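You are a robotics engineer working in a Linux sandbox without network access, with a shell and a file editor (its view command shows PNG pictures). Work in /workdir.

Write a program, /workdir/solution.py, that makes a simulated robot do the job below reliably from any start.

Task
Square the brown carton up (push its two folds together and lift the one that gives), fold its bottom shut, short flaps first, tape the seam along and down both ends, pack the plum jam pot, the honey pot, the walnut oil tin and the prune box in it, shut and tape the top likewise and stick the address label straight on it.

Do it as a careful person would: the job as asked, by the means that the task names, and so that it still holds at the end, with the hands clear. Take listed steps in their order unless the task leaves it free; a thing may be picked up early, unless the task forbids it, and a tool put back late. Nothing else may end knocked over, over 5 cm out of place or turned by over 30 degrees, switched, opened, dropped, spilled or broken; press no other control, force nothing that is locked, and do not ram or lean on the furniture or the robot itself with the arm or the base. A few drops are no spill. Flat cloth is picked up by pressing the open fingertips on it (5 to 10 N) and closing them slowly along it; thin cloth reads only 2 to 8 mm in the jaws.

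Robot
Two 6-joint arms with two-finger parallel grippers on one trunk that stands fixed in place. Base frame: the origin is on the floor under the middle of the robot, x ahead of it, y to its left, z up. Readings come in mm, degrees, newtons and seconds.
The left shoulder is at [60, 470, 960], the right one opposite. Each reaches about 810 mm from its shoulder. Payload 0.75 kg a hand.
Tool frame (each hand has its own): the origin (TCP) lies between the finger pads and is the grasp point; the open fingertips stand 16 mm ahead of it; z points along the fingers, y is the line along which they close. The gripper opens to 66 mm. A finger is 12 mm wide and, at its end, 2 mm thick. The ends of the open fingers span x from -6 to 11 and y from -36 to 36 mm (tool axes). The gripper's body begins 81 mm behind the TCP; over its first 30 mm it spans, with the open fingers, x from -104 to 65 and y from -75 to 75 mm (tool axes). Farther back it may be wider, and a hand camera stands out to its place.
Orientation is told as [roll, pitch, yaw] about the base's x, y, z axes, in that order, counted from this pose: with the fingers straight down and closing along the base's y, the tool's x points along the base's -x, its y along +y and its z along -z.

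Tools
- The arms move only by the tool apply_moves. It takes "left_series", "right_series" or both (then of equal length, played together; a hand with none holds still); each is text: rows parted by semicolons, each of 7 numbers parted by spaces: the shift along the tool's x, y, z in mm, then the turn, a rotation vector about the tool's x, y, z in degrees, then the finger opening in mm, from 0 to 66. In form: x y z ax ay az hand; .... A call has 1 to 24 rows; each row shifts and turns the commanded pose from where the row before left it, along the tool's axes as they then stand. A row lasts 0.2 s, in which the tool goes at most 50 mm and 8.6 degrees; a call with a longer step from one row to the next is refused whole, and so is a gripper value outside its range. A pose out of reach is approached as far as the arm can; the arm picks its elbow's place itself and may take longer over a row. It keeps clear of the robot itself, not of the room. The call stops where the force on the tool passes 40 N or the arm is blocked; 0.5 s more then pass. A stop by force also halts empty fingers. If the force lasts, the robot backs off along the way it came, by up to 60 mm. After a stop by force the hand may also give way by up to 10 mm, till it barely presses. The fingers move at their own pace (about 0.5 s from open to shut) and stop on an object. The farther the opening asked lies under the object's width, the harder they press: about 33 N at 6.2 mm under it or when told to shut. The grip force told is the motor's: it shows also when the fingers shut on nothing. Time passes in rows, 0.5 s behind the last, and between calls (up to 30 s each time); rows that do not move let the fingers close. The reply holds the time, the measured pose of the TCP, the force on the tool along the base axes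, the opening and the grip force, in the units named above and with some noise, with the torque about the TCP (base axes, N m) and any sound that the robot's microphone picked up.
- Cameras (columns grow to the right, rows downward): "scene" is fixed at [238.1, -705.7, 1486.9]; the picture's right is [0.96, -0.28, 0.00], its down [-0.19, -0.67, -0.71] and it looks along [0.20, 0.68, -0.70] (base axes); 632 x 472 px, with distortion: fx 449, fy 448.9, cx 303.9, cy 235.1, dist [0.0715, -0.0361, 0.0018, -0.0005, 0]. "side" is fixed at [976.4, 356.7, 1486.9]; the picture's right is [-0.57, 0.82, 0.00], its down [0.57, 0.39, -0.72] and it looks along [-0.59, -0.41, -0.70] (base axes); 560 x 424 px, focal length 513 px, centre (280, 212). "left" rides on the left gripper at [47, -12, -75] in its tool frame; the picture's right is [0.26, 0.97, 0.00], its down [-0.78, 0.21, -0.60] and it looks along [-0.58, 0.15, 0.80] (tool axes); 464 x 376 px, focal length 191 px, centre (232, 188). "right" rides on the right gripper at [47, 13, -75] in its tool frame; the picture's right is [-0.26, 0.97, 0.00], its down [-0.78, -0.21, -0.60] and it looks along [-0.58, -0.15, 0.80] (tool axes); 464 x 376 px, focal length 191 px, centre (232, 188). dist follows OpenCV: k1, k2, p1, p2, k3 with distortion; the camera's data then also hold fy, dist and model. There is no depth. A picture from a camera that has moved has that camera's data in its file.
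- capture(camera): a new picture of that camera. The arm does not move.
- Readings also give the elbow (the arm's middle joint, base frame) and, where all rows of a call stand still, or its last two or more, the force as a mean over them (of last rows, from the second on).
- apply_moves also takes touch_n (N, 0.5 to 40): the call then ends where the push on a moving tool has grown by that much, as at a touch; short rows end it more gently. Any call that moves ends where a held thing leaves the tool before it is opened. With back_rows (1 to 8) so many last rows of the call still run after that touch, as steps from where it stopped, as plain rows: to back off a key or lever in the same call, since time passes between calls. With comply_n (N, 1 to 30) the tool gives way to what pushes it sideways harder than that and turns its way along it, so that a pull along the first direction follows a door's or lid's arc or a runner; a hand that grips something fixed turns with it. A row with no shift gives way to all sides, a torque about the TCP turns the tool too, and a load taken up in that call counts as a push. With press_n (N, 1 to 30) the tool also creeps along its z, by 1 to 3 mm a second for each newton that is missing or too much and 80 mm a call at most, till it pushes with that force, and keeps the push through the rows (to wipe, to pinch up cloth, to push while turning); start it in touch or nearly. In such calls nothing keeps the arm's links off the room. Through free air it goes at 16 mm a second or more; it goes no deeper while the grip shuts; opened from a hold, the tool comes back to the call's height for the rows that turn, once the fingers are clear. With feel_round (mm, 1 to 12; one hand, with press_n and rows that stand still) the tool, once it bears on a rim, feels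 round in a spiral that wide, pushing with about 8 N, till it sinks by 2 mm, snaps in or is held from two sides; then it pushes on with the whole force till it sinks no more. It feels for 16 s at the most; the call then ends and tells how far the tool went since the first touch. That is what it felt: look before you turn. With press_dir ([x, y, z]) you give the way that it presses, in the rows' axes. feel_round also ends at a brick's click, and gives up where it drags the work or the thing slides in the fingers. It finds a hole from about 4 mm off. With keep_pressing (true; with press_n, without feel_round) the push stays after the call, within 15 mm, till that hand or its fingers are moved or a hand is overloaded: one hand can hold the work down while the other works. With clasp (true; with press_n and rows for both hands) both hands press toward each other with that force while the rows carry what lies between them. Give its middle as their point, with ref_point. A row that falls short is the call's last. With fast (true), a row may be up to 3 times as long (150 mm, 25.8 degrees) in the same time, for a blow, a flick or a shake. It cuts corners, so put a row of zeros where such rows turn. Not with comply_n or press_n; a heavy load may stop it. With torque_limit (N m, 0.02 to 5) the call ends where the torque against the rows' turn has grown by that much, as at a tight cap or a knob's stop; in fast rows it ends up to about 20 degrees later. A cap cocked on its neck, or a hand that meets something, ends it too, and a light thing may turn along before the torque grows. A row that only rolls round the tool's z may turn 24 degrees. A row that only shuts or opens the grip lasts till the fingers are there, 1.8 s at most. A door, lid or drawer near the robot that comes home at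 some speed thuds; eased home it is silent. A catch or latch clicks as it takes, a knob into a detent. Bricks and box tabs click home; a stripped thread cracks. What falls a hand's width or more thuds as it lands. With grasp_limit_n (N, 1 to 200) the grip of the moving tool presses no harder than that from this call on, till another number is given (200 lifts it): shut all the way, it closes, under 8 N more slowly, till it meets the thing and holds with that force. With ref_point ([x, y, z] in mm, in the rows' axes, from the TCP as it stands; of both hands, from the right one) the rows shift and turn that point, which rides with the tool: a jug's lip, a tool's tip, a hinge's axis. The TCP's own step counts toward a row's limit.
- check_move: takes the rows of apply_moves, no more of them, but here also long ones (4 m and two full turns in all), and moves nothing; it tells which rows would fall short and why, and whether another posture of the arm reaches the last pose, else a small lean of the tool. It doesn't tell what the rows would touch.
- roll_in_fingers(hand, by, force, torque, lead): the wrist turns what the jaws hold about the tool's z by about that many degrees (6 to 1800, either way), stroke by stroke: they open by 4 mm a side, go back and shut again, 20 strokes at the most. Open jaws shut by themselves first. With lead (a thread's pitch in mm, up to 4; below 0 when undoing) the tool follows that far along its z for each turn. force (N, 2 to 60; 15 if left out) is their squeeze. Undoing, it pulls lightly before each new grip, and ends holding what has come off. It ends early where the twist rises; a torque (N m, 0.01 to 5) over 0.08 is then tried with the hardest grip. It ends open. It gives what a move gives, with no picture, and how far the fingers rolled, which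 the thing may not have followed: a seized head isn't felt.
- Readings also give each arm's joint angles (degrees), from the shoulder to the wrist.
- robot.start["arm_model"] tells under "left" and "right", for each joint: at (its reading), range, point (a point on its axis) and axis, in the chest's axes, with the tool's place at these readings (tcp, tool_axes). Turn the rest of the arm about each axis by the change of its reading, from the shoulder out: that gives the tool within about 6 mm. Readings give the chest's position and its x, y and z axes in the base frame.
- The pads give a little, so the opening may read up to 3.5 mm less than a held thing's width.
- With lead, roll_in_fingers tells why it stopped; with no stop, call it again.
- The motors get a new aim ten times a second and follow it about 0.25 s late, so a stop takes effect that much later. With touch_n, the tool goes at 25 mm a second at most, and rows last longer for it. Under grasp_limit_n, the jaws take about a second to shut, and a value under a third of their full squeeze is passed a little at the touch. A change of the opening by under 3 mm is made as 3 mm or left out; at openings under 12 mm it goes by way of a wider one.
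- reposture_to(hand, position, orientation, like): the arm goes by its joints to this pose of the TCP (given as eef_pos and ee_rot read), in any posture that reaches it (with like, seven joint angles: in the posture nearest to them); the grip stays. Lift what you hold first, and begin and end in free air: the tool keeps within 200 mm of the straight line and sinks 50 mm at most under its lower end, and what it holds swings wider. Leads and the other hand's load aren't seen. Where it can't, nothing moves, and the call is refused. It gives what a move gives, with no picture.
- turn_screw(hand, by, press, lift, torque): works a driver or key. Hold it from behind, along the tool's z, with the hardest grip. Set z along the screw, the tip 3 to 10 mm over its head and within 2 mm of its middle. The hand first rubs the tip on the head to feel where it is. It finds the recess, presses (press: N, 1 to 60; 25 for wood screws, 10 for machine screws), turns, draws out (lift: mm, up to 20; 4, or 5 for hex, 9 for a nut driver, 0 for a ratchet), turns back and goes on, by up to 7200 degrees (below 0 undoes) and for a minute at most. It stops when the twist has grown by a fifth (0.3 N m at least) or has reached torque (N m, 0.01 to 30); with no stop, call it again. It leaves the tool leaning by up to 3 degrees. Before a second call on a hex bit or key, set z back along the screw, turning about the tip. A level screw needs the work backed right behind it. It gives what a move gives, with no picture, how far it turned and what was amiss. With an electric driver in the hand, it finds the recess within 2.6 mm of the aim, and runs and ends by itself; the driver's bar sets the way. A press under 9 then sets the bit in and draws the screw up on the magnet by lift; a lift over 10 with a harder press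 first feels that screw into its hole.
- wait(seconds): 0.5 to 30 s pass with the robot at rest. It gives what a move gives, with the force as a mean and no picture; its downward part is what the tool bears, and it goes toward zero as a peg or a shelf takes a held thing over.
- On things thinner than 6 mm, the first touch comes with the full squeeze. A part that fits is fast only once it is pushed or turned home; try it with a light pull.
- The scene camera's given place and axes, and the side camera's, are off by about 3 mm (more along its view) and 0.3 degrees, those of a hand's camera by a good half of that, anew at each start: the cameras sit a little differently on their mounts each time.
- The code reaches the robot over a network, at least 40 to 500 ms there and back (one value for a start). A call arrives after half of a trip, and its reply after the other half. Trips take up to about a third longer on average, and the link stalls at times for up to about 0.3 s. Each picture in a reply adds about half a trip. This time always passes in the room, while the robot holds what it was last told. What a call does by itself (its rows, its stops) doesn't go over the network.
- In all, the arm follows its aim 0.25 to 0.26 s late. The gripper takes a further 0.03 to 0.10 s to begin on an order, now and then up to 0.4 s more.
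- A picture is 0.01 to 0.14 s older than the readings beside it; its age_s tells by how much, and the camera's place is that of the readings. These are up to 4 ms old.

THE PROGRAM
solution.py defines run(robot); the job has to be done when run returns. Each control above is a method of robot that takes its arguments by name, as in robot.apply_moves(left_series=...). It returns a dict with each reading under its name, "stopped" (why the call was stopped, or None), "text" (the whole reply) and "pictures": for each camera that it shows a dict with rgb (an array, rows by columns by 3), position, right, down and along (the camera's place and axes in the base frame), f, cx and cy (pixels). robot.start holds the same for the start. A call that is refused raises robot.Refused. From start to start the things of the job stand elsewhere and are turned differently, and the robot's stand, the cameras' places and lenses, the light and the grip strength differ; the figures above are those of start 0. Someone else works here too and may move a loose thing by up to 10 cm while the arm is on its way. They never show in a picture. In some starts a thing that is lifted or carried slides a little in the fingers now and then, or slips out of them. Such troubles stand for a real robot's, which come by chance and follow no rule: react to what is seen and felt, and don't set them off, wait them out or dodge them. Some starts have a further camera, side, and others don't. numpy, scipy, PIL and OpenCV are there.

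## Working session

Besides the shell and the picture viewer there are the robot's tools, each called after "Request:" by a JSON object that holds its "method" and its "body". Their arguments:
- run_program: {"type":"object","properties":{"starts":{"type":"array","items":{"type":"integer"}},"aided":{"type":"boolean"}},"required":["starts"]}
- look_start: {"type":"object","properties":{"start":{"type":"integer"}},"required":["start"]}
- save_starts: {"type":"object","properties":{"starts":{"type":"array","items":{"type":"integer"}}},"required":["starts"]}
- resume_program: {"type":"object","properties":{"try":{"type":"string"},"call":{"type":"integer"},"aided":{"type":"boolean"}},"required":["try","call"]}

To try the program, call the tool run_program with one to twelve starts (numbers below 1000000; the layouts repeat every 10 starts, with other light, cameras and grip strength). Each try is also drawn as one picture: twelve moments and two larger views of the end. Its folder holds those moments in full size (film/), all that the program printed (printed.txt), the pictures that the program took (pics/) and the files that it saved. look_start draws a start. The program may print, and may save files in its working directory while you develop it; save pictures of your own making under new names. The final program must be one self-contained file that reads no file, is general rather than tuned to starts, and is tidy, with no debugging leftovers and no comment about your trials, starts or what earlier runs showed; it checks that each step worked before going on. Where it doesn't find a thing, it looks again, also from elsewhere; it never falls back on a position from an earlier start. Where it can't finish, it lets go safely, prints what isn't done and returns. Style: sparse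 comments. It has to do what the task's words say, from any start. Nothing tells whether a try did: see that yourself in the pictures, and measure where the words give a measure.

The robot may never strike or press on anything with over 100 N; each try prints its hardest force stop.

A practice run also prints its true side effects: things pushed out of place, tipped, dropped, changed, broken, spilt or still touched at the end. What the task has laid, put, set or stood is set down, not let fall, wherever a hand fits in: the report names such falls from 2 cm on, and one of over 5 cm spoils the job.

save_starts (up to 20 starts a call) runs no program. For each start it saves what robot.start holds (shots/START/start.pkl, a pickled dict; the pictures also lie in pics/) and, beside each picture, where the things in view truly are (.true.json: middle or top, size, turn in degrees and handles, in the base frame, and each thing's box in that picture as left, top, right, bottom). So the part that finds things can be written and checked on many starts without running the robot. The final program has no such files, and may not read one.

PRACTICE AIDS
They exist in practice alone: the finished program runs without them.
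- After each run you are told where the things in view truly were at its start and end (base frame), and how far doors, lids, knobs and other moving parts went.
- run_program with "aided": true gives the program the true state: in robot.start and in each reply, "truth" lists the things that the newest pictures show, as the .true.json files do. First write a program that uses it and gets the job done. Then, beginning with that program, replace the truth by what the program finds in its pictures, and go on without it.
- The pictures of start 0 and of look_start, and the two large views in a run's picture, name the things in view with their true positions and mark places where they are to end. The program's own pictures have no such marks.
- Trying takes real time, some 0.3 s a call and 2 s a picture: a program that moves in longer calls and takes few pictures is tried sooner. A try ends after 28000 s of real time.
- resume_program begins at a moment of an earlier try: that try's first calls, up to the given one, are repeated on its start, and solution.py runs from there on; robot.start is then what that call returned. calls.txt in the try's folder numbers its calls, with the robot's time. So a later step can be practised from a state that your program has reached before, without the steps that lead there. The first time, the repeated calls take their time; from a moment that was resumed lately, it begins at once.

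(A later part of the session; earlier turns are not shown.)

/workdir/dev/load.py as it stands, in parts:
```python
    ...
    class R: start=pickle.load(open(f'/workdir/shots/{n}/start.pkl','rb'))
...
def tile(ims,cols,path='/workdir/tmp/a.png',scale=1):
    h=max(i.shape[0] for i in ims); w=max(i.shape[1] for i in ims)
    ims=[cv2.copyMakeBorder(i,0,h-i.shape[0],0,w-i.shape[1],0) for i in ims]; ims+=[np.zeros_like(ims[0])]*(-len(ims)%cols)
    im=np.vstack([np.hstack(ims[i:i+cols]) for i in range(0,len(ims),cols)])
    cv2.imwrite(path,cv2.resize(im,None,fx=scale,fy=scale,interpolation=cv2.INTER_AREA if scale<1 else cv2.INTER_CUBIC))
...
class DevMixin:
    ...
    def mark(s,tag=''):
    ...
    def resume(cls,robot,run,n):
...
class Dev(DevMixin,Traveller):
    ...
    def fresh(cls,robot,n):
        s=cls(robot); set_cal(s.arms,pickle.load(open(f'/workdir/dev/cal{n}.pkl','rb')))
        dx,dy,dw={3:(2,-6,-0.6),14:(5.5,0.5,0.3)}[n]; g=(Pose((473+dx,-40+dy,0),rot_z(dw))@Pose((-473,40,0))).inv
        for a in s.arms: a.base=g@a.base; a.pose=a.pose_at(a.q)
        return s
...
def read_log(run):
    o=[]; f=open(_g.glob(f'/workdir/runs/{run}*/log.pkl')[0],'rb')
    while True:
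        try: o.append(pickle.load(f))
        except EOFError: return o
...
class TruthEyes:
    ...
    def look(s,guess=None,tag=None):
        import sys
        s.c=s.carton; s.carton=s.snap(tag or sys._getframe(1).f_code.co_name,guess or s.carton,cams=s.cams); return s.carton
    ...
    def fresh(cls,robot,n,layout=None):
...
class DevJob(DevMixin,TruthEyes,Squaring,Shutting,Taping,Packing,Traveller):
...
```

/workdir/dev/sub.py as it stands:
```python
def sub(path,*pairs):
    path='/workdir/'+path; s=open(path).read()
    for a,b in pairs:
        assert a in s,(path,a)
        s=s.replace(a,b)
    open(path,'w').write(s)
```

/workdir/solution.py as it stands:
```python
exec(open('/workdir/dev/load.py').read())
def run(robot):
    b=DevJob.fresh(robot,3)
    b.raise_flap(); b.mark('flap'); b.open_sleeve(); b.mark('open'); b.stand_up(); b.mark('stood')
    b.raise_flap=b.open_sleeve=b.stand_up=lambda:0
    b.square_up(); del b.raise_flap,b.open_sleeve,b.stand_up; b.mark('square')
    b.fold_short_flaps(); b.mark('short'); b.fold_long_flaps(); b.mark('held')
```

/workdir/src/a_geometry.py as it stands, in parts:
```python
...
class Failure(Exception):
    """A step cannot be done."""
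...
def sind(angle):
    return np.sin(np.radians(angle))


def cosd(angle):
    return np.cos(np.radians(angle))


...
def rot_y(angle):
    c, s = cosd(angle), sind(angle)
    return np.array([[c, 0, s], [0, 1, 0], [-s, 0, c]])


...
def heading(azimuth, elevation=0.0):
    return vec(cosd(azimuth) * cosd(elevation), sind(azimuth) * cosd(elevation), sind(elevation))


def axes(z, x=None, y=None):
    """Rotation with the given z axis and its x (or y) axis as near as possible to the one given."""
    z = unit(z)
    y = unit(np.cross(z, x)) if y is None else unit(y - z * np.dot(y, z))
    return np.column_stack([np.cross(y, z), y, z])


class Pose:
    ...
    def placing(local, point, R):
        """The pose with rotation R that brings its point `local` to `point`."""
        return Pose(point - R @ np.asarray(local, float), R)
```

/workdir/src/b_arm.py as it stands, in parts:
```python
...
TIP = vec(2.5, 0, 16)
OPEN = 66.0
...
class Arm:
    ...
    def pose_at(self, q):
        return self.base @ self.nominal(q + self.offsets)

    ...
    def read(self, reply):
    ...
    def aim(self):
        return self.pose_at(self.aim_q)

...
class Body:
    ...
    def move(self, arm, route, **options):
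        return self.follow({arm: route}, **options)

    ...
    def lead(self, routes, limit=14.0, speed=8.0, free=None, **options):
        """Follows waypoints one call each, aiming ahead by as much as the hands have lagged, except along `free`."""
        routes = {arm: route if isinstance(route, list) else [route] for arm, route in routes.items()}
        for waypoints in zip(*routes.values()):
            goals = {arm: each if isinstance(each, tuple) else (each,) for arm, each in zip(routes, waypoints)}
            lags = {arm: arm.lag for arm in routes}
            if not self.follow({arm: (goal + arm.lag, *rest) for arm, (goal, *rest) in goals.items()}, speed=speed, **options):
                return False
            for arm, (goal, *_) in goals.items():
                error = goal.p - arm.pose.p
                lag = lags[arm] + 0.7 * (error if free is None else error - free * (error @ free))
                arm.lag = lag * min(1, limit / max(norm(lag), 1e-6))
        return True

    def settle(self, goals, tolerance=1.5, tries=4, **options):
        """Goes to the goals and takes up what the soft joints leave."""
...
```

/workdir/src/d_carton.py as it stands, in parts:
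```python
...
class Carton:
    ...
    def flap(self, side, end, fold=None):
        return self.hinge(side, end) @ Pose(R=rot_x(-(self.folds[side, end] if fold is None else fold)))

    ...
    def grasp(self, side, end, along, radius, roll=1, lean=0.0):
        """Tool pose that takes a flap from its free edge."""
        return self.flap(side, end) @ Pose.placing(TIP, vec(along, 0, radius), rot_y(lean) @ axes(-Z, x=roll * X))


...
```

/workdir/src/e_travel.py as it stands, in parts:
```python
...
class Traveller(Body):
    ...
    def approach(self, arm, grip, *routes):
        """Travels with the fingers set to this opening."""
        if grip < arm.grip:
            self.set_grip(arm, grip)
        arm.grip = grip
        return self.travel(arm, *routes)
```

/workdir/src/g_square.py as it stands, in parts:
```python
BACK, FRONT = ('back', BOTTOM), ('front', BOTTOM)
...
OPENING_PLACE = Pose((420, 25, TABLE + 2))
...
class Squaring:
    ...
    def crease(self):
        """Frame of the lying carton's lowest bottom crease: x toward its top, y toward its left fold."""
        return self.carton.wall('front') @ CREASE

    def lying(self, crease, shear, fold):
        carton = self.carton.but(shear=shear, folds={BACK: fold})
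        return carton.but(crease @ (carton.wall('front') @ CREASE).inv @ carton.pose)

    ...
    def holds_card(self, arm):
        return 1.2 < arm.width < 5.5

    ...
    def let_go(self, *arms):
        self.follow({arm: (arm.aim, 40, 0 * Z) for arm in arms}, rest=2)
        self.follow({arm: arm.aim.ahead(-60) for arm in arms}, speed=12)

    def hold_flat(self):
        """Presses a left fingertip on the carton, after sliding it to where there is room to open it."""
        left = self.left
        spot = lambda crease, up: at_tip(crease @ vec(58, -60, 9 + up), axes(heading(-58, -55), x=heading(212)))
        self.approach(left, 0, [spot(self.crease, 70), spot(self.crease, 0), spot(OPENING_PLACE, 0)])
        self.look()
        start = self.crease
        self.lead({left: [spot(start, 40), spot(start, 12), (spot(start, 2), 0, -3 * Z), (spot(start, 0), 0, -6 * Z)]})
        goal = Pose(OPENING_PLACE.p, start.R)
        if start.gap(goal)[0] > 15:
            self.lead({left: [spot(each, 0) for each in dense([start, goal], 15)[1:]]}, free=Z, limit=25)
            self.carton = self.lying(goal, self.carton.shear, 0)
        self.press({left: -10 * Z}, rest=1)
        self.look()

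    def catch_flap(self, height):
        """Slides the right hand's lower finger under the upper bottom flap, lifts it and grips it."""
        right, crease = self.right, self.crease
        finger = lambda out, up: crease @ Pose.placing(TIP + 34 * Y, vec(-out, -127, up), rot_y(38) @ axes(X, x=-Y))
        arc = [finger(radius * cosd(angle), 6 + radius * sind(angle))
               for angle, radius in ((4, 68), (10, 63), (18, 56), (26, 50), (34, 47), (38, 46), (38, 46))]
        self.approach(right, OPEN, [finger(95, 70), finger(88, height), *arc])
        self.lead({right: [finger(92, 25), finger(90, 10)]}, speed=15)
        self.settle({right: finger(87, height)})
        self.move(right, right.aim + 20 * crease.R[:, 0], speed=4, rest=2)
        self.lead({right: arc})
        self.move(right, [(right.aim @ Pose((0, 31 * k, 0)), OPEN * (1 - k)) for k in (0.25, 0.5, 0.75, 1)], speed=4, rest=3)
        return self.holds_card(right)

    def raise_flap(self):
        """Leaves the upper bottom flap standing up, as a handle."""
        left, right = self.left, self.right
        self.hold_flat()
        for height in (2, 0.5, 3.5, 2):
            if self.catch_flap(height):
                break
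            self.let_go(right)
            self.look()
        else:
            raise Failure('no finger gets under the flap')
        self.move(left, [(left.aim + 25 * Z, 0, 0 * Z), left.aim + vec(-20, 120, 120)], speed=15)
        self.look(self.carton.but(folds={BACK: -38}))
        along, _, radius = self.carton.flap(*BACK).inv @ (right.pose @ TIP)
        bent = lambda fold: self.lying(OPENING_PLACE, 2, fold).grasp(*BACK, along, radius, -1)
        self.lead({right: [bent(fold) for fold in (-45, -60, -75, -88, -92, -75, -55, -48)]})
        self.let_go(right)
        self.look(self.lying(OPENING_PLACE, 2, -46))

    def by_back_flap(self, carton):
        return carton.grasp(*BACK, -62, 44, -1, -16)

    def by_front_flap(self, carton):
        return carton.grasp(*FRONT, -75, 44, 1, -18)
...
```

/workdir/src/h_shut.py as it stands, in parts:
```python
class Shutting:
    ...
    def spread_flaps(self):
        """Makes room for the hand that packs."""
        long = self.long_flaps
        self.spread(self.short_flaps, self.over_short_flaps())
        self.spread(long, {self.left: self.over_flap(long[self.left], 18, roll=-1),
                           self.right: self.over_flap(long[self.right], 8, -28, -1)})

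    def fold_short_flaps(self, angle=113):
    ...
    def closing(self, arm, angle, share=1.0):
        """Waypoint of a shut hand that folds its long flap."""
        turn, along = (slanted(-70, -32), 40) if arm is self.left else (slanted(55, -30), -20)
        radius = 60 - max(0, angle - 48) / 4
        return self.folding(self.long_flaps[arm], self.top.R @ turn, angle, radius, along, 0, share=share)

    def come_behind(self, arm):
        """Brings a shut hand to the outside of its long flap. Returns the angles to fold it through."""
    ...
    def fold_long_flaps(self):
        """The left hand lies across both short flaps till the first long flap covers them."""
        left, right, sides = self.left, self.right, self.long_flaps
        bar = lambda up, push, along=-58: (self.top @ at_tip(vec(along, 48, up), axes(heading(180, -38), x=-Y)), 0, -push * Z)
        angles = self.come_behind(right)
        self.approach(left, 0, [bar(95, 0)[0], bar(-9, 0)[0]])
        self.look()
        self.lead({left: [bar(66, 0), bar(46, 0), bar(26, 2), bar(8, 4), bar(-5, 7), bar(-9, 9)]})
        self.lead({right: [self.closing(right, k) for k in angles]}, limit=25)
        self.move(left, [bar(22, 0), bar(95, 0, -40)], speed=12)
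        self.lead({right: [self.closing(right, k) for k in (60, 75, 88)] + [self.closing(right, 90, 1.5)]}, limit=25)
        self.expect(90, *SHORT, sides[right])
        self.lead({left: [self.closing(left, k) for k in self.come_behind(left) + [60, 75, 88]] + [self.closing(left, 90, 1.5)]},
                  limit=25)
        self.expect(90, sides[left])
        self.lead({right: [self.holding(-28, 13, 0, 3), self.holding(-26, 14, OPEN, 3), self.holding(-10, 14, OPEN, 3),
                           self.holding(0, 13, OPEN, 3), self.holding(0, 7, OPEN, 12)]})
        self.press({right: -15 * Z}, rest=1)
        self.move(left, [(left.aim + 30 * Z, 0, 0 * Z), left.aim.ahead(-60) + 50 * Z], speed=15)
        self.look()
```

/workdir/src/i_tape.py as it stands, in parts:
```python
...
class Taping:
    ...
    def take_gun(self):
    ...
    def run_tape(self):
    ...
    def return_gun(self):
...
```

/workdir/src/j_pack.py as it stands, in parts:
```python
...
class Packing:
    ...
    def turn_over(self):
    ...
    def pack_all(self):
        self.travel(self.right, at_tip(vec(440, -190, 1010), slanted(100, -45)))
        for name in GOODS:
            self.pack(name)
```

```bash
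cd /workdir && cat runs/022_start3/solution.py; echo ------; cat runs/021_start3/solution.py; echo; cat runs/022_start3/printed.txt | head -50
```

```text
exec(open('/workdir/dev/load.py').read())
def run(robot):
    b=Dev.fresh(robot,3); L=b.left; R=b.right
    def snap(t,cam='side'): b.pic(cam); b.show(t)
    hold=vec(482,-62,752)
    def RS(f,a=0): return rot_y(f)@rot_z(a)@axes(X,x=-Y)
    def low(g): return vec(2.5,g/2+1,16)
    def sp(x,z,y=-92,g=66): return Pose.placing(low(g),vec(x,y,z),RS(38))
    RL=axes(heading(-75,-50),x=Z)
    b.goto(R,sp(320,860)); b.goto(L,tip(hold+80*Z,RL)); b.move(L,(tip(hold+15*Z,RL),0)); b.move(L,tip(hold-2*Z,RL),speed=5); P0=L.aim
    for k in range(4): b.bear_down(L,7)
    snap('hold'); b.st(L)
    b.move(R,sp(330,760),speed=15); b.move(R,sp(335,744),speed=5,rest=1); b.settle({R:sp(335,744)}); print(R.pose@low(66))
    b.move(R,R.aim+20*X,speed=4,rest=2); print(R.pose@low(66))
    cx=b.truth['c']['centre'][0]-50.5; dy=b.truth['c']['centre'][1]-35
    def arc(a,r,g=66,y=-92,f=38,t=0): return Pose.placing(low(g),vec(cx-r*cosd(a),y+dy,748+r*sind(a)),RS(f,t))
    b.lead({R:[arc(4,68),arc(10,63),arc(18,56),arc(26,50),arc(34,47),arc(38,46),arc(38,46)]}); print(R.pose@low(66),R.force); snap('a40',R)
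    P=R.aim
    b.move(R,[(P@Pose((0,k*8,0)),66-16*k) for k in (1,2,3)]+[(P@Pose((0,31,0)),0)],speed=4,rest=3); b.st(R); snap('grip',R); b.mark('grip')
    b.move(L,P0,speed=8); b.move(L,P0+vec(0,0,25),speed=10); b.move(L,P0+vec(-20,170,120)); snap('unheld')
    cx=b.truth['c']['centre'][0]-50.5; dy=b.truth['c']['centre'][1]-35
    def flap(a,th=2,r=46,y=-92,t=0): return tip(vec(cx-r*cosd(a),y+dy+150*(1-cosd(th)),746+150*sind(th)+r*sind(a)),RS(a,t))
    b.lead({R:[flap(a) for a in (50,60,70,80,90,95,95)]}); b.st(R); snap('a95')
    b.lead({R:[flap(a) for a in (80,65,62)]}); snap('a62')
    b.set_grip(R,40); b.move(R,R.aim.ahead(-55),speed=10); snap('free'); b.mark('free')
------
exec(open('/workdir/dev/load.py').read())
def run(robot):
    b=Dev.fresh(robot,3); L=b.left; R=b.right
    def snap(t,cam='side'): b.pic(cam); b.show(t)
    RL=axes(heading(-70,-55),x=-X); hold=vec(478,-45,752)
    def RS(f,a=0): return rot_y(f)@rot_z(a)@axes(X,x=Y)
    def low(g): return vec(2.5,-g/2-1,16)
    def sp(x,z,y=-100,g=66): return Pose.placing(low(g),vec(x,y,z),RS(38))
    b.goto(R,sp(320,860),True); b.goto(L,tip(hold+80*Z,RL)); b.move(L,(tip(hold+15*Z,RL),0)); b.move(L,tip(hold-2*Z,RL),speed=5); b.bear_down(L,28); snap('hold')
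    b.move(R,sp(330,760),speed=15); b.move(R,sp(335,744),speed=5,rest=1); b.settle({R:sp(335,744)}); print(R.pose@low(66))
    b.move(R,R.aim+20*X,speed=4,rest=2); print(R.pose@low(66))
    cx=b.truth['c']['centre'][0]-50.5; dy=b.truth['c']['centre'][1]-35
    def arc(a,r,g=66,y=-100,f=38,t=0): return Pose.placing(low(g),vec(cx-r*cosd(a),y+dy,748+r*sind(a)),RS(f,t))
    b.lead({R:[arc(4,68),arc(10,65),arc(20,58),arc(30,52),arc(38,48),arc(42,46,f=42),arc(45,46,f=45,y=-130,t=3),arc(45,46,f=45,y=-160,t=6),arc(45,46,f=45,y=-160,t=6)]}); print(R.pose@low(66),R.force); b.st(R); snap('a45',R)
    P=R.aim
    b.move(R,[(P@Pose((0,-k*8,0)),66-16*k) for k in (1,2,3)]+[(P@Pose((0,-31,0)),0)],speed=4,rest=3); b.st(R); snap('grip',R); b.mark('grip')
    def flap(a,th=2,r=44): return tip(vec(cx-r*cosd(a),-160+dy+150*(1-cosd(th)),746+150*sind(th)+r*sind(a)),RS(a,6))
    b.lead({R:[flap(a) for a in (50,60,70,76,76)]}); b.st(R); snap('a78')
    b.lead({R:[flap(a) for a in (65,50,50)]}); b.st(R); snap('a50')
    b.move(L,tip(hold+100*Z,RL),speed=15); snap('unheld'); b.mark('unheld')
    RP=axes(heading(-8,-38),x=-Z); pin=vec(cx-46,-30+dy,744)
    b.move(L,tip(pin+vec(-40,90,150),axes(heading(-40,-45),x=-X))); b.move(L,tip(pin+vec(-70,50,70),RP)); b.move(L,tip(pin+vec(-40,10,25),RP),speed=15);  b.move(L,tip(pin+vec(0,0,6),RP),speed=8); b.settle({L:tip(pin+vec(0,0,6),RP)}); b.move(L,L.aim-8*Z,speed=4); b.bear_down(L,28); print(L.pose@TIP); b.st(L); snap('pin'); b.mark('pin')
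    b.lead({R:[flap(50,t) for t in (6,12,20,30,40,50)]}); b.st(R); snap('t50')
    b.lead({R:[flap(50,t) for t in (60,70,80,90,100,110,116,116)]}); b.st(R); print(L.pose@TIP); snap('t116')
    b.lead({R:[flap(50,t) for t in (105,95,90,90)]}); b.st(R); snap('t90'); b.mark('t90')
    b.set_grip(R,40); b.move(R,R.aim.ahead(-60),speed=10); b.move(L,tip(pin+20*Z,RP),speed=10); b.move(L,tip(pin+vec(-60,10,30),RP)); snap('free'); b.mark('free')

hold 9 ([477.0, 30.0, 742.0], -90.0, 0) bw=178 rw=2 btf=0 bbf=0 lw=2 ftf=0 fbf=0 rtf=-0 rbf=-0
   l [483.  -52.7 764.7] e [ 10.3 -10.1  32.1] de [-2.  -1.9 -0. ] f [ 2.8 -1.8 19.2] w 0.0 q [ 46  61  56  37  32 120]
[335.2 -92.3 743. ]
[352.6 -91.3 744.6]
[392.8 -98.3 777.9] [ -2.4   5.6 -12.5]
a40 23 ([483.0, 39.0, 742.0], -83.0, 0) bbf=-29 bw=178 rbf=-0 rw=2 btf=-0 lw=2 ftf=1 fbf=0 rtf=0
   r [392.2 -97.4 804.6] e [-7.6  3.7 -2.1] de [-1.5  0.9  1.8] f [-2.7  0.7 -0.3] w 3.1 q [ 65  36 106 -80  45  39]
grip 25 ([481.0, 38.0, 744.0], -82.0, 2) bbf=-40 bw=178 rbf=-0 rw=2 btf=-2 lw=2 ftf=2 fbf=0 rtf=2
MARK grip 26
unheld 30 ([494.0, 35.0, 752.0], -84.0, 5) bbf=-33 rbf=-0 bw=178 lw=2 lbf=0 fbf=0 rw=2 ltf=-1 ftf=2
   r [452.5 -85.  823.3] e [ 5.4 15.6 34.1] de [ 2.8 -2.7  2.1] f [ 6.8  7.6 28.2] w 4.8 q [ 43  48  60   4  71 -48]
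a95 38 ([504.0, 44.0, 745.0], -86.0, 2) bbf=-80 bw=178 rbf=0 rw=2 lw=2 lbf=0 fbf=0 btf=-1 rtf=1
a62 42 ([510.0, 39.0, 745.0], -89.0, 2) bbf=-48 rbf=0 bw=178 rw=2 lbf=0 fbf=0 lw=2 ltf=-1 btf=-1
free 45 ([510.0, 40.0, 742.0], -89.0, 0) bbf=-41 rbf=0 lbf=0 lw=2 bw=178 fbf=0 rw=2 ltf=-1 ftf=-0
MARK free 46
```

```bash
cd /workdir && cat dev/sub.py dev/dry.py && python - <<'E'
exec(open('/workdir/dev/sub.py').read())
sub('src/b_arm.py',('''        """Follows waypoints one call each, aiming ahead by as much as the hands have lagged, except along `free`."""
''','''        """Follows waypoints one call each, aiming ahead by as much as the hands have lagged.

        The first hand's lag along `free` is left alone."""
'''),
('''                lag = lags[arm] + 0.7 * (error if free is None else error - free * (error @ free))
''','''                if free is not None and arm is next(iter(goals)):
                    error -= free * (error @ free)
                lag = lags[arm] + 0.7 * error
'''))
s=open('src/g_square.py').read()
a=s.index('    def catch_flap'); b=s.index('    def by_back_flap')
s=s[:a]+'''    def catch_flap(self, height):
        """Slides the right hand's lower finger under the upper bottom flap, lifts it and grips it."""
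        left, right = self.left, self.right
        finger = lambda out, up: self.crease @ Pose.placing(TIP + 34 * Y, vec(-out, -127, up), rot_y(38) @ axes(X, x=-Y))
        under = lambda angle, radius: finger(radius * cosd(angle), 6 + radius * sind(angle))
        self.approach(right, OPEN, [finger(95, 70), finger(88, height), under(36, 42)])
        self.lead({right: [finger(92, 25), finger(90, 10)]}, speed=15)
        self.settle({right: finger(87, height)})
        self.move(right, right.aim + 20 * self.crease.R[:, 0], speed=4, rest=2)
        anchor = Pose((*left.pose.p[:2], left.aim.p[2]), left.aim.R), 0, self.crease.R @ vec(-2.5, 0, -10)
        for arc in ((4, 68), (10, 63), (20, 58), (30, 54), (36, 48), (36, 43)), ((36, 43), (36, 43)):
            self.lead({left: [anchor] * len(arc), right: [under(*each) for each in arc]}, free=Z)
            self.look(self.carton.but(folds={BACK: -34}))
        self.move(right, [(right.aim @ Pose((0, 31 * k, 0)), OPEN * (1 - k)) for k in (0.25, 0.5, 0.75, 1)], speed=4, rest=3)
        return self.holds_card(right)

    def raise_flap(self):
        """Leaves the upper bottom flap standing up, as a handle."""
        left, right = self.left, self.right
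        self.hold_flat()
        for height in (2, 0.5, 3.5, 2):
            if self.catch_flap(height):
                break
            self.let_go(right)
            self.look()
        else:
            raise Failure('no finger gets under the flap')
        self.move(left, [(left.aim + 25 * Z, 0, 0 * Z), left.aim + vec(-20, 120, 120)], speed=15)
        self.look(self.carton.but(folds={BACK: -38}))
        along, _, radius = self.carton.flap(*BACK).inv @ (right.pose @ TIP)
        print('along, radius', along, radius)
        bent = lambda fold, push: (self.lying(OPENING_PLACE, 2, fold).grasp(*BACK, along, radius, -1), 0, -push * Z)
        self.lead({right: [bent(*each) for each in ((-45, 0), (-60, 2), (-75, 4), (-90, 5), (-98, 5), (-75, 2), (-55, 0), (-48, 0))]})
        self.let_go(right)
        self.look(self.lying(OPENING_PLACE, 2, -46))

'''+s[b:]
open('src/g_square.py','w').write(s)
E
python dev/dry.py 3 | tail -5
```

```text
def sub(path,*pairs):
    path='/workdir/'+path; s=open(path).read()
    for a,b in pairs:
        assert a in s,(path,a)
        s=s.replace(a,b)
    open(path,'w').write(s)
# kinematic dry run of solution.py: python dev/dry.py [start] [-v]; prints per job step: min q2, min margin, min |q4|, min arm gap, min furniture clearance
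import sys,os,runpy
exec(open('/workdir/dev/load.py').read())
stats={}
LOW={'call','send','play','follow','move','lead','settle','press','set_grip','swing','reposture','travel','approach','reply','apply_moves','reposture_to','wait','<genexpr>','<listcomp>','carry','roll'}
class Fake:
    dry=True
    class Refused(Exception): pass
    def __init__(s,n):
        s.start=pickle.load(open(f'/workdir/shots/{n}/start.pkl','rb')); s.truth=json.load(open(f'/workdir/shots/{n}/pics/000_scene.true.json'))['things']; s.order=[]
    def reply(s,**k):
        b=sys._getframe(2).f_locals['self']; r=dict(stopped=None,text='',t=0,truth=s.truth)
        for a in b.arms:
            P=a.nominal(a.aim_q); r.update({a.name+'_eef_pos':P.p,a.name+'_ee_rot':Rotation.from_matrix(P.R@DOWN).as_euler('xyz',degrees=True),a.name+'_joint angles':np.insert(a.aim_q,2,0),a.name+'_contact_force':[0,0,0],a.name+'_grip_width':max(a.grip,3.0)})
        (A,ra),(B,rb)=[a.shell(a.aim_q,a.grip) for a in b.arms]; d=(cdist(A,B)-ra[:,None]-rb).min()
        f=sys._getframe(1)
        while f.f_code.co_name in LOW: f=f.f_back
        key=f.f_code.co_name
        if not s.order or s.order[-1][0]!=key: s.order.append([key,np.full(9,999.),0])
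        fur=[min((norm(np.maximum(np.abs(fr.inv@P)-h,0))-rr).min() for fr,h in FURNITURE[1:]) for P,rr in ((A,ra),(B,rb))]
        v=np.r_[[a.aim_q[2]+a.offsets[2] for a in b.arms],[a.margin(a.aim_q) for a in b.arms],[abs(a.aim_q[4]) for a in b.arms],d,fur]
        if os.environ.get('STEP')==key: print('   line',f.f_lineno,' '.join(f'{x:4.0f}' for x in v),b.left.aim@TIP,b.right.aim@TIP,file=sys.stderr)
        s.order[-1][1]=np.minimum(s.order[-1][1],v); s.order[-1][2]+=1
        return r
    def apply_moves(s,**k):
        for key,v in k.items():
            if key.endswith('series'):
                for row in v.split(';'):
                    x=np.array(row.split(),float); assert norm(x[:3])<=50 and norm(x[3:6])<=8.6,(key,x)
        return s.reply()
    def wait(s,**k): return s.reply()
    def reposture_to(s,**k):
        b=sys._getframe(1).f_locals['self']; a=[a for a in b.arms if a.name==k['hand']][0]; a.aim_q=np.delete(k['like'],2); return s.reply()
    def capture(s,camera): return dict(pictures={camera:s.start['pictures'].get(camera,s.start['pictures']['scene'])},truth=s.truth)
os.makedirs('/workdir/tmp/dry',exist_ok=True); os.chdir('/workdir/tmp/dry')
import io,contextlib
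F=Fake(int(sys.argv[1]) if len(sys.argv)>1 else 3)
try:
    with contextlib.redirect_stdout(io.StringIO() if '-v' not in sys.argv else sys.stdout) as o:
        runpy.run_path(os.environ.get('SOL','/workdir/solution.py'))['run'](F)
finally:
    print('step               calls  q2 L,R  margin   |q4|   gap  furniture')
    for k,v,n in F.order:
        bad=min(v[:2])<48 or min(v[2:4])<7 or min(v[4:6])<8 or v[6]<22 or min(v[7:])<5
        if bad or '-a' in sys.argv: print(f'{k:18s} {n:3d} ',' '.join(f'{x:4.0f}' for x in v),'<<' if bad else '')
print('dry ok',sum(o[2] for o in F.order),'calls')
step               calls  q2 L,R  margin   |q4|   gap  furniture
open_sleeve         31    73   79   14   37   12   17   24    2   75 <<
dry ok 178 calls
```

Request:
{"method": "run_program", "body": {"starts": [3], "aided": true}}

```text
start 3: the program ran to its end; ended at 264 s after 203 calls; force stops 0; side effects: pk carton back bottom is still touched; pk carton front bottom is still touched; picture: runs/066_start3/film.png
truly, at the start (base frame, mm): brown carton middle [473.0, 35.0, 742.0], turned -90.0 degrees; plum jam pot middle [407.0, 255.0, 771.0], turned -152.0 degrees; brown carton inside top [428.0, 35.0, 818.0], turned -90.0 degrees; honey pot middle [384.0, 364.0, 771.0], turned 133.0 degrees; walnut oil tin middle [505.0, 248.0, 770.0], turned 145.0 degrees; prune box middle [498.0, 345.0, 760.0], turned 54.0 degrees; address label middle [410.0, -340.0, 815.0], turned -90.0 degrees; brown carton back bottom flap middle [384.0, -115.0, 751.0], turned to 0.0 degrees (shut 90.0, open 0.0); brown carton left bottom flap middle [388.0, 70.0, 748.0], turned to 0.0 degrees (shut 90.0, open 0.0); brown carton right bottom flap middle [388.0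, -150.0, 744.0], turned to -0.0 degrees (shut 90.0, open 0.0); brown carton front bottom flap middle [384.0, 35.0, 742.0], turned to 0.0 degrees (shut 90.0, open 0.0); brown carton left wall middle [473.0, 70.0, 748.0], turned to 2.0 degrees (shut 90.0, open 0.0); brown carton back wall middle [473.0, -115.0, 751.0], turned to 178.0 degrees (shut 90.0, open 0.0); brown carton right wall middle [473.0, -150.0, 744.0], turned to 2.0 degrees (shut 90.0, open 0.0); brown carton left top flap middle [558.0, 70.0, 748.0], turned to 0.0 degrees (shut 90.0, open 0.0); red tape gun middle [677.0, 211.0, 769.0], turned -90.0 degrees
truly, at the end (base frame, mm): brown carton middle [338.0, 83.0, 866.0], turned -137.0 degrees; plum jam pot middle [407.0, 255.0, 771.0], turned -152.0 degrees; brown carton inside top [391.0, 27.0, 910.0], turned -137.0 degrees; honey pot middle [384.0, 364.0, 771.0], turned 133.0 degrees; walnut oil tin middle [505.0, 248.0, 770.0], turned 145.0 degrees; prune box middle [498.0, 345.0, 760.0], turned 54.0 degrees; address label middle [410.0, -340.0, 815.0], turned -90.0 degrees; brown carton left bottom flap middle [441.0, 76.0, 912.0], turned to 90.0 degrees (shut 90.0, open 0.0); brown carton back bottom flap middle [412.0, -6.0, 915.0], turned to 90.3 degrees (shut 90.0, open 0.0); brown carton front bottom flap middle [364.0, 55.0, 916.0], turned to 90.3 degrees (shut 90.0, open 0.0); brown carton left wall middle [469.0, 101.0, 865.0], turned to 87.4 degrees (shut 90.0, open 0.0); brown carton back wall middle [438.0, -33.0, 864.0], turned to 92.6 degrees (shut 90.0, open 0.0); brown carton right bottom flap middle [335.0, -27.0, 912.0], turned to 90.0 degrees (shut 90.0, open 0.0); brown carton left top flap middle [469.0, 102.0, 780.0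], turned to -0.8 degrees (shut 90.0, open 0.0); brown carton back top flap middle [430.0, -26.0, 777.0], turned to 14.5 degrees (shut 90.0, open 0.0); brown carton right wall middle [306.0, -52.0, 865.0], turned to 87.4 degrees (shut 90.0, open 0.0)
truly, parts that move: brown carton back bottom flap turns from 90 (shut) to 0 (open) degrees: 0 at the start, -88.8 to 90.3 on the way, 90.3 at the end; brown carton left bottom flap turns from 90 (shut) to 0 (open) degrees: 0 at the start, 0 to 112.1 on the way, 90 at the end; brown carton right bottom flap turns from 90 (shut) to 0 (open) degrees: -0 at the start, -12.6 to 113 on the way, 90 at the end; brown carton front bottom flap turns from 90 (shut) to 0 (open) degrees: 0 at the start, -71.9 to 90.3 on the way, 90.3 at the end; brown carton left wall turns from 90 (shut) to 0 (open) degrees: 2 at the start, 2 to 135 on the way, 87.4 at the end; brown carton back wall turns from 90 (shut) to 0 (open) degrees: 178 at the start, 45 to 178 on the way, 92.6 at the end; brown carton right wall turns from 90 (shut) to 0 (open) degrees: 2 at the start, 2 to 135 on the way, 87.4 at the end; brown carton left top flap turns from 90 (shut) to 0 (open) degrees: 0 at the start, -2 to 0 on the way, -0.8 at the end
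hold_flat 3 p[473.  -40.  746.4] az90.0 up[1.0, -0.0, -0.0] sh2 
hold_flat 9 p[474.3 -41.9 746.4] az89.9 up[1.0, -0.0, -0.0] sh2 
catch_flap 24 p[490.4 -34.3 748.2] az96.7 up[0.99, 0.12, -0.04] sh2 ft=2 bb=-23
catch_flap 27 p[504.4 -32.2 747.8] az102.3 up[0.98, 0.21, -0.03] sh2 bb=-27
raise_flap 30 p[507.4 -30.5 749.2] az104.3 up[0.97, 0.25, -0.03] sh2 bb=-36
along, radius 29.297073894197666 57.62349949155161
raise_flap 41 p[472.1 -49.3 746.3] az90.5 up[1.0, 0.01, 0.0] sh2 bb=-43
MARK flap 42
take_flap 46 p[472.1 -49.3 746.3] az90.6 up[1.0, 0.01, 0.0] sh2 bb=-43
open_sleeve 54 p[473.8 -47.9 751.4] az89.9 up[1.0, -0.0, -0.05] sh2 bb=-46
open_sleeve 81 p[475.4  -4.7 820.9] az89.8 up[1.0, -0.0, -0.07] sh67 bb=-49
MARK open 85
stand_up 86 p[475.   -5.1 822.1] az89.7 up[1.0, -0.0, -0.08] sh67 bb=-48
stand_up 92 p[416.4 -28.6 867. ] az43.7 up[0.0, -0.0, -1.0] sh67 bb=-33
MARK stood 93
take_flap 95 p[416.2 -28.6 866.9] az43.7 up[0.0, -0.0, -1.0] sh66 bb=-33
squeeze 110 p[422.1 -29.  867.5] az44.9 up[0.01, -0.0, -1.0] sh135 fb=-13 bb=-30
square_up 129 p[375.9  39.7 866.3] az45.0 up[-0.0, -0.0, -1.0] sh91 fb=-36 bb=-39
MARK square 130
fold_short_flaps 135 p[376.   39.7 866.4] az45.0 up[0.0, -0.0, -1.0] sh91 fb=-36 bb=-39
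expect 147 p[377.8  40.4 866.5] az44.6 up[0.0, -0.0, -1.0] sh89 fb=-36 bb=-39 lb=57 rb=57
MARK short 148
fold_long_flaps 158 p[377.8  40.5 866.3] az44.6 up[0.0, -0.0, -1.0] sh89 fb=-36 bb=-39 lb=57 rb=57
expect 177 p[374.6  40.9 866.3] az44.6 up[0.0, 0.0, -1.0] sh87 ft=2 fb=-36 bb=90 lb=90 rb=90
expect 194 p[395.9  19.3 864.2] az44.6 up[-0.02, 0.02, -1.0] sh87 ft=-2 fb=79 bt=19 bb=90 lb=90 rb=90
fold_long_flaps 202 p[387.6  24.9 865.1] az43.1 up[-0.01, 0.01, -1.0] sh87 ft=-2 fb=90 bt=14 bb=90 lb=90 rb=90
MARK held 203
```

```bash
cd /workdir && python - <<'E'
exec(open('/workdir/dev/sub.py').read())
sub('src/g_square.py',('''        for arc in ((4, 68), (10, 63), (20, 58), (30, 54), (36, 48), (36, 43)), ((36, 43), (36, 43)):
            self.lead({left: [anchor] * len(arc), right: [under(*each) for each in arc]}, free=Z)
            self.look(self.carton.but(folds={BACK: -34}))
''','''        arc = [under(*each) for each in ((4, 68), (10, 64), (20, 61), (30, 58), (38, 55), (40, 48), (40, 44))]
        self.lead({left: [anchor] * len(arc), right: arc}, free=Z)
'''),
("vec(58, -60, 9 + up), axes(heading(-58, -55), x=heading(212)))","vec(62, -88, 9 + up), axes(heading(-60, -48), x=heading(210)))"))
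sub('src/h_shut.py',('''        self.lead({left: [self.closing(left, k) for k in self.come_behind(left) + [60, 75, 88]] + [self.closing(left, 90, 1.5)]},
                  limit=25)
''','''        arc = [self.closing(left, k) for k in self.come_behind(left) + [60, 75, 88]] + [self.closing(left, 90, 1.5)]
        anchor, _, down = self.closing(right, 90, 1.2)
        self.lead({right: [(anchor, 0, down - push * (1, 1, 0)) for _, _, push in arc], left: arc}, limit=25, free=Z)
'''))
E
cat > solution.py <<'E'
exec(open('/workdir/dev/load.py').read())
def run(robot):
    b=DevJob.resume(robot,'066_start3',148)
    b.fold_long_flaps(); b.mark('held')
    b.take_gun(); b.mark('gun'); b.run_tape(); b.look(); b.mark('taped'); b.return_gun(); b.mark('gun back')
    b.turn_over(); b.mark('turned'); b.spread_flaps(); b.mark('spread'); b.pack_all(); b.mark('packed')
    b.fold_short_flaps(); b.mark('short'); b.fold_long_flaps(); b.mark('held')
    b.take_gun(); b.mark('gun'); b.run_tape(); b.look(); b.mark('taped'); b.return_gun(); b.mark('gun back')
E
python dev/dry.py 3 | tail -12
cat > tmp/s1.py <<'E'
exec(open('/workdir/dev/load.py').read())
def run(robot):
    b=DevJob.fresh(robot,3,int(os.environ['LAY']))
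    b.raise_flap()
E
for l in 0 1 2 3 4 5 6 7 8 9; do LAY=$l SOL=/workdir/tmp/s1.py python dev/dry.py 3 2>&1 | tail -n +2; done
```

```text
step               calls  q2 L,R  margin   |q4|   gap  furniture
run_tape            37    47   70   32   30   12    8   18   51   77 <<
mark                 1    47  116   32   62   87   17  251   77   77 <<
return_gun           9    47  116    4   62   65   17  277    0   77 <<
turn_over           17    47  116   12   41   71   16  226   77    5 <<
pack                74    47   89    5   52   30   74  113   77   77 <<
run_tape            37    52   65   30   20   12   10   18   29   77 <<
return_gun           8    47  119    4   58   65   21  256    0   77 <<
dry ok 353 calls
dry ok 31 calls
dry ok 31 calls
dry ok 31 calls
dry ok 31 calls
dry ok 31 calls
dry ok 34 calls
dry ok 34 calls
hold_flat           10    47   52    4   21   22  105  123   77   77 <<
dry ok 34 calls
dry ok 36 calls
dry ok 34 calls
```

Request:
{"method": "resume_program", "body": {"try": "066_start3", "call": 148, "aided": true}}

```text
start 3: the program crashed; ended at 264 s after 57 calls; force stops 0; side effects: pk carton back bottom is still touched; pk carton right bottom is still touched; picture: runs/067_start3/film.png
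truly, at the start (base frame, mm): brown carton middle [473.0, 35.0, 742.0], turned -90.0 degrees; plum jam pot middle [407.0, 255.0, 771.0], turned -152.0 degrees; brown carton inside top [428.0, 35.0, 818.0], turned -90.0 degrees; honey pot middle [384.0, 364.0, 771.0], turned 133.0 degrees; walnut oil tin middle [505.0, 248.0, 770.0], turned 145.0 degrees; prune box middle [498.0, 345.0, 760.0], turned 54.0 degrees; address label middle [410.0, -340.0, 815.0], turned -90.0 degrees; brown carton back bottom flap middle [384.0, -115.0, 751.0], turned to 0.0 degrees (shut 90.0, open 0.0); brown carton left bottom flap middle [388.0, 70.0, 748.0], turned to 0.0 degrees (shut 90.0, open 0.0); brown carton right bottom flap middle [388.0, -150.0, 744.0], turned to -0.0 degrees (shut 90.0, open 0.0); brown carton front bottom flap middle [384.0, 35.0, 742.0], turned to 0.0 degrees (shut 90.0, open 0.0); brown carton left wall middle [473.0, 70.0, 748.0], turned to 2.0 degrees (shut 90.0, open 0.0); brown carton back wall middle [473.0, -115.0, 751.0], turned to 178.0 degrees (shut 90.0, open 0.0); brown carton right wall middle [473.0, -150.0, 744.0], turned to 2.0 degrees (shut 90.0, open 0.0); brown carton left top flap middle [558.0, 70.0, 748.0], turned to 0.0 degrees (shut 90.0, open 0.0); red tape gun middle [677.0, 211.0, 769.0], turned -90.0 degrees
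truly, at the end (base frame, mm): brown carton middle [420.0, 104.0, 866.0], turned -141.0 degrees; plum jam pot middle [407.0, 255.0, 771.0], turned -152.0 degrees; brown carton inside top [469.0, 45.0, 911.0], turned -141.0 degrees; honey pot middle [384.0, 364.0, 771.0], turned 133.0 degrees; walnut oil tin middle [505.0, 248.0, 770.0], turned 145.0 degrees; prune box middle [498.0, 345.0, 760.0], turned 54.0 degrees; address label middle [410.0, -340.0, 815.0], turned -90.0 degrees; brown carton front bottom flap middle [428.0, 94.0, 953.0], turned to 19.9 degrees (shut 90.0, open 0.0); brown carton right bottom flap middle [413.0, 1.0, 913.0], turned to 90.3 degrees (shut 90.0, open 0.0); brown carton back bottom flap middle [497.0, 18.0, 917.0], turned to 90.3 degrees (shut 90.0, open 0.0); brown carton left bottom flap middle [529.0, 92.0, 913.0], turned to 90.0 degrees (shut 90.0, open 0.0); brown carton right wall middle [384.0, -24.0, 866.0], turned to 91.9 degrees (shut 90.0, open 0.0); brown carton back wall middle [521.0, -12.0, 866.0], turned to 88.1 degrees (shut 90.0, open 0.0); brown carton left wall middle [557.0, 117.0, 866.0], turned to 91.9 degrees (shut 90.0, open 0.0); brown carton front top flap middle [422.0, 102.0, 778.0], turned to 3.5 degrees (shut 90.0, open 0.0); brown carton right top flap middle [384.0, -24.0, 781.0], turned to 0.3 degrees (shut 90.0, open 0.0)
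truly, parts that move: brown carton back bottom flap turns from 90 (shut) to 0 (open) degrees: 0 at the start, -88.8 to 90.3 on the way, 90.3 at the end; brown carton left bottom flap turns from 90 (shut) to 0 (open) degrees: 0 at the start, 0 to 112.1 on the way, 90 at the end; brown carton right bottom flap turns from 90 (shut) to 0 (open) degrees: -0 at the start, -12.6 to 113 on the way, 90.3 at the end; brown carton front bottom flap turns from 90 (shut) to 0 (open) degrees: 0 at the start, -71.9 to 59 on the way, 19.9 at the end; brown carton left wall turns from 90 (shut) to 0 (open) degrees: 2 at the start, 2 to 135 on the way, 91.9 at the end; brown carton back wall turns from 90 (shut) to 0 (open) degrees: 178 at the start, 45 to 178 on the way, 88.1 at the end; brown carton right wall turns from 90 (shut) to 0 (open) degrees: 2 at the start, 2 to 135 on the way, 91.9 at the end; brown carton left top flap turns from 90 (shut) to 0 (open) degrees: 0 at the start, -2 to 0 on the way, -1 at the end
fold_long_flaps 158 p[377.8  40.5 866.3] az44.6 up[0.0, -0.0, -1.0] sh89 fb=-36 bb=-39 lb=57 rb=57
expect 177 p[372.9  43.  866.3] az44.4 up[0.0, 0.0, -1.0] sh87 ft=3 fb=-36 bb=90 lb=90 rb=90
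expect 194 p[396.6  19.8 864.2] az44.6 up[-0.02, 0.02, -1.0] sh88 ft=3 fb=59 bt=19 bb=90 lb=90 rb=90
fold_long_flaps 202 p[470.6  46.3 866.3] az39.2 up[-0.0, -0.0, -1.0] sh92 ft=4 fb=20 bt=19 bb=90 lb=90 rb=90
MARK held 203
Traceback (most recent call last):
  File "solution.py", line 5, in run
    b.take_gun(); b.mark('gun'); b.run_tape(); b.look(); b.mark('taped'); b.return_gun(); b.mark('gun back')
    ~~~~~~~~~~^^
  File "/workdir/src/i_tape.py", line 11, in take_gun
    self.find_gun()
    ~~~~~~~~~~~~~^^
  File "<string>", line 192, in find_gun
  File "<string>", line 151, in true_gun
KeyError: 'red tape gun'
```

```bash
cd /workdir && cat > dev/tips.py <<'E'
# python dev/tips.py RUN statefile_n from to : tips in the carton's top frame (of that state)
import sys
exec(open('/workdir/dev/load.py').read())
run=os.path.basename(_g.glob(f'/workdir/runs/{sys.argv[1]}*')[0]); src=sys.argv[2].split('/'); 
b=DevJob.resume(None,run if len(src)==1 else os.path.basename(_g.glob(f'/workdir/runs/{src[0]}*')[0]),int(src[-1])); T=b.top.inv if '-w' not in sys.argv else Pose()
for n,t,st,arms in read_log(sys.argv[1]):
    if int(sys.argv[3])<=n<=int(sys.argv[4]):
        print(n,f'{t:.0f}','STOP' if st else '',*[f"| {np.round(T@(a.pose_at(x[0])@TIP)).astype(int)} e{np.round(T.R@(a.pose_at(x[0])@TIP-a.pose_at(x[1])@TIP)).astype(int)} w{x[4]:.0f} f{np.round(T.R@x[2]).astype(int)}" for a,x in zip(b.arms,arms)])
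E
python dev/tips.py 067 066/148 166 202; python dev/tips.py 066 148 178 202
```

```text
166 215  | [-56  48  -8] e[ 5  3 -7] w0 f[ 2  8 15] | [-22 -93  57] e[ 0  2 17] w0 f[ 6 -4  2]
167 216  | [-56  48  -8] e[ 5  3 -7] w0 f[ 1  9 16] | [-21 -88  54] e[ 1 -4 10] w0 f[10 -5 -2]
168 217  | [-56  48  -8] e[ 5  3 -7] w0 f[ 2  7 16] | [-23 -68  54] e[-1  0  6] w0 f[14 -6 -3]
169 218  | [-56  48  -8] e[ 5  3 -7] w0 f[ 1  7 15] | [-23 -58  55] e[-2  0  6] w0 f[ 4 -3 -4]
170 219  | [-56  48  -8] e[ 5  3 -7] w0 f[ 2  8 16] | [-21 -50  52] e[-2 -3  6] w0 f[-7 -3  2]
171 220  | [-56  48  -8] e[ 5  2 -7] w0 f[ 1  8 15] | [-21 -38  42] e[-1 -3  2] w0 f[-2 -5  8]
172 223  | [-41  48  90] e[-1  0 -5] w0 f[-1 -3 -6] | [-22 -29  43] e[-2  6  3] w0 f[-1 -3  6]
173 224  | [-41  48  91] e[-1  0 -4] w0 f[ 0 -3 -5] | [-21 -24  37] e[-1  4  5] w0 f[ 1 -3  8]
174 225  | [-41  48  91] e[-1  0 -3] w0 f[ 0 -4 -6] | [-22 -27  20] e[-1  2  4] w0 f[ 1 -2  8]
175 226  | [-41  48  91] e[-1  0 -3] w0 f[ 0 -3 -6] | [-20 -32   9] e[ 1 -3  5] w0 f[ 1 -2 11]
176 227  | [-41  48  92] e[-1  0 -3] w0 f[ 1 -4 -4] | [-21 -27   6] e[ 1 -1  4] w0 f[ 7 -1 14]
178 233  | [-112  186  448] e[-43  -6  44] w0 f[-5 -9  0] | [-21 -27   6] e[ 0 -1  4] w0 f[ 3  0 14]
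179 234  | [-69 188 399] e[ 1 -4 -5] w0 f[-5 -7  1] | [-21 -26   6] e[0 0 4] w0 f[ 2 -1 16]
180 238  | [-36 165  59] e[ 2  0 -3] w0 f[-1  1  3] | [-21 -26   6] e[0 0 3] w0 f[ 3  0 15]
181 238  | [-38 154  50] e[ 0  2 -3] w0 f[3 7 1] | [-21 -26   6] e[0 0 3] w0 f[ 2 -1 14]
182 239  | [-38 140  49] e[ 0  2 -3] w0 f[4 8 1] | [-21 -26   6] e[0 0 3] w0 f[ 2 -1 14]
183 241  | [-38 116  51] e[ 0 -1  0] w0 f[4 7 1] | [-30  -8   6] e[-4 13  4] w0 f[10 -1  2]
184 242  | [-40 105  54] e[-2  0 -3] w0 f[ 5  9 -1] | [-26 -17   7] e[-4 14  4] w0 f[-6  1  9]
185 243  | [-37  90  58] e[ 0  1 -4] w0 f[ 4 10 -1] | [-24 -24   6] e[-2 10  3] w0 f[2 0 9]
186 244  | [-38  78  59] e[ 0  2 -4] w0 f[ 3 11 -1] | [-26 -24   7] e[-3  9  4] w0 f[ 9 -2  7]
187 245  | [-39  65  55] e[-1  3 -6] w0 f[2 9 2] | [-27 -21   6] e[-4 10  4] w0 f[-4  0  6]
188 246  | [-38  53  50] e[ 0  2 -7] w0 f[ 2 12  2] | [-26 -20   4] e[-4 11  2] w0 f[-11  -1  10]
189 247  | [-38  43  44] e[ 0  3 -8] w0 f[ 2 10  2] | [-26 -18   3] e[-4 14  1] w0 f[-11   1  10]
190 248  | [-39  38  33] e[-1  4 -9] w0 f[ 3 12  4] | [-25 -23   2] e[-4 12 -1] w0 f[-11   0   8]
191 249  | [-40  32  26] e[-3  2 -3] w0 f[ 3 11 10] | [-26 -23   2] e[-4 11 -1] w0 f[ 0 -1  9]
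192 250  | [-40  29  20] e[-3 -1  8] w0 f[-2  2 20] | [-25 -23   1] e[-4 10 -1] w0 f[-6  2  6]
193 251  | [-39  29  15] e[-4 -3 12] w0 f[-1 -2 24] | [-25 -23   2] e[-3 10  0] w0 f[4 0 7]
195 254  | [-33  41 -21] e[  2   9 -23] w0 f[0 0 3] | [ 71 -65  10] e[-1  1  4] w0 f[-14   0   2]
196 255  | [-33  41 -21] e[  2   9 -23] w0 f[-1  0  3] | [ 70 -60  15] e[ 0 -2  7] w66 f[17 -2 -2]
197 256  | [-33  41 -21] e[  2   9 -24] w0 f[0 0 3] | [ 70 -45  12] e[ 1 -8  7] w66 f[14 -2 -2]
198 258  | [-33  41 -21] e[  2   9 -24] w0 f[0 0 3] | [ 69 -31  12] e[ 1 -8  7] w66 f[16 -1  0]
199 259  | [-33  42 -21] e[  3  10 -24] w0 f[0 1 2] | [ 68 -27  -1] e[-1 -7  1] w66 f[-2 -3 16]
200 260  | [-33  42 -21] e[  3  10 -24] w0 f[1 1 2] | [ 68 -28  -1] e[ 0 -7  2] w66 f[-1 -2 19]
201 263  | [-52  80  80] e[ 1  0 -4] w0 f[-4 -9 -3] | [ 68 -28  -1] e[ 0 -7  2] w66 f[-1 -2 19]
178 234  | [-112  185  448] e[-43  -5  44] w0 f[-6 -9 -1] | [-21 -28   6] e[ 0 -1  3] w0 f[ 1 -1 13]
179 235  | [-69 186 400] e[ 1 -4 -4] w0 f[-7 -8  0] | [-21 -28   6] e[ 0 -1  3] w0 f[ 0  0 13]
180 238  | [-37 163  58] e[ 2  1 -4] w0 f[0 1 4] | [-21 -28   6] e[ 0 -1  3] w0 f[ 0 -1 14]
181 239  | [-40 150  50] e[-1  0 -3] w0 f[0 5 0] | [-22 -27   6] e[-1  0  3] w0 f[ 1 -1 13]
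182 240  | [-39 137  48] e[-1  1 -4] w0 f[4 7 0] | [-21 -27   6] e[0 0 3] w0 f[ 0  0 14]
183 242  | [-38 114  51] e[ 0 -1  0] w0 f[5 9 1] | [-21 -27   6] e[0 0 3] w0 f[ 0  0 13]
184 242  | [-39 103  55] e[-1  1 -2] w0 f[5 9 0] | [-21 -27   6] e[0 0 3] w0 f[-1 -1 14]
185 244  | [-39  86  57] e[-1  0 -4] w0 f[ 3 10  0] | [-21 -27   5] e[-1  0  2] w0 f[ 0  0 13]
186 245  | [-40  75  58] e[-2  2 -6] w0 f[ 4 10  0] | [-22 -27   5] e[-1  0  1] w0 f[ 0 -1 14]
187 246  | [-37  62  55] e[ 0  2 -7] w0 f[ 3 11  1] | [-22 -27   4] e[-1  0  0] w0 f[ 2 -1 12]
188 247  | [-39  50  53] e[-1  2 -6] w0 f[ 4 11  0] | [-22 -27   4] e[-1  0  0] w0 f[ 1  0 13]
189 248  | [-39  39  45] e[-2  2 -6] w0 f[ 3 11  1] | [-22 -27   4] e[-1  0  0] w0 f[ 0  0 12]
190 249  | [-40  33  34] e[-2  1 -6] w0 f[ 3 10  5] | [-22 -27   4] e[-1  0  0] w0 f[ 0 -1 13]
191 250  | [-40  29  26] e[-3  1 -1] w0 f[ 0  6 11] | [-22 -27   4] e[-1  0  0] w0 f[ 1  0 12]
192 251  | [-39  26  16] e[-3 -3  5] w0 f[-1 -2 16] | [-22 -27   4] e[-1  0  1] w0 f[ 1 -1 13]
193 252  | [-39  29   9] e[-3 -2  5] w0 f[-1  1 23] | [-22 -28   4] e[-1 -1  0] w0 f[ 1 -1 12]
195 255  | [-38  30   6] e[-3 -1  2] w0 f[-1  1 21] | [ 68 -61  15] e[ 0 -6  7] w0 f[-13  -1   3]
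196 256  | [-38  30   4] e[-3 -1  0] w0 f[ 0  0 19] | [ 69 -52  11] e[ 1 -3  5] w66 f[-7  0  4]
197 257  | [-38  30   4] e[-2 -1  0] w0 f[ 0  0 18] | [ 68 -37  10] e[ 0 -3  4] w66 f[13 -1  1]
198 258  | [-38  30   4] e[-2 -1  0] w0 f[ 1  0 18] | [ 67 -26   9] e[ 0 -1  3] w66 f[13  1  0]
199 259  | [-38  30   4] e[-2 -1  0] w0 f[ 1  1 21] | [ 68 -27   4] e[ 0 -1  3] w66 f[ 1  0 14]
200 261  | [-38  30   5] e[-3 -2  1] w0 f[ 2  0 20] | [ 68 -27   5] e[-1 -1  3] w66 f[ 3  0 18]
201 263  | [-51  80  81] e[ 3  1 -4] w0 f[ -5 -11  -2] | [ 67 -27   4] e[-1 -1  2] w66 f[ 1  0 18]
```

```bash
cd /workdir && ls runs/067_start3/pics runs/067_start3/film; python - <<'E'
exec(open('/workdir/dev/load.py').read())
ims=[cv2.imread(f) for f in sorted(_g.glob('runs/067_start3/pics/*scene.png'))[-3:]]
tile([cv2.resize(i[60:330,180:480],None,fx=2,fy=2,interpolation=cv2.INTER_CUBIC) for i in ims],3)
E
```

```text
runs/067_start3/film:
00_0s.png
01_20s.png
02_38s.png
03_62s.png
04_79s.png
05_97s.png
06_119s.png
07_143s.png
08_169s.png
09_206s.png
10_239s.png
11_264s.png

runs/067_start3/pics:
187_scene.json
187_scene.png
207_scene.json
207_scene.png
225_scene.json
225_scene.png
233_scene.json
233_scene.png
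235_left.json
235_left.png
236_side.json
236_side.png
```

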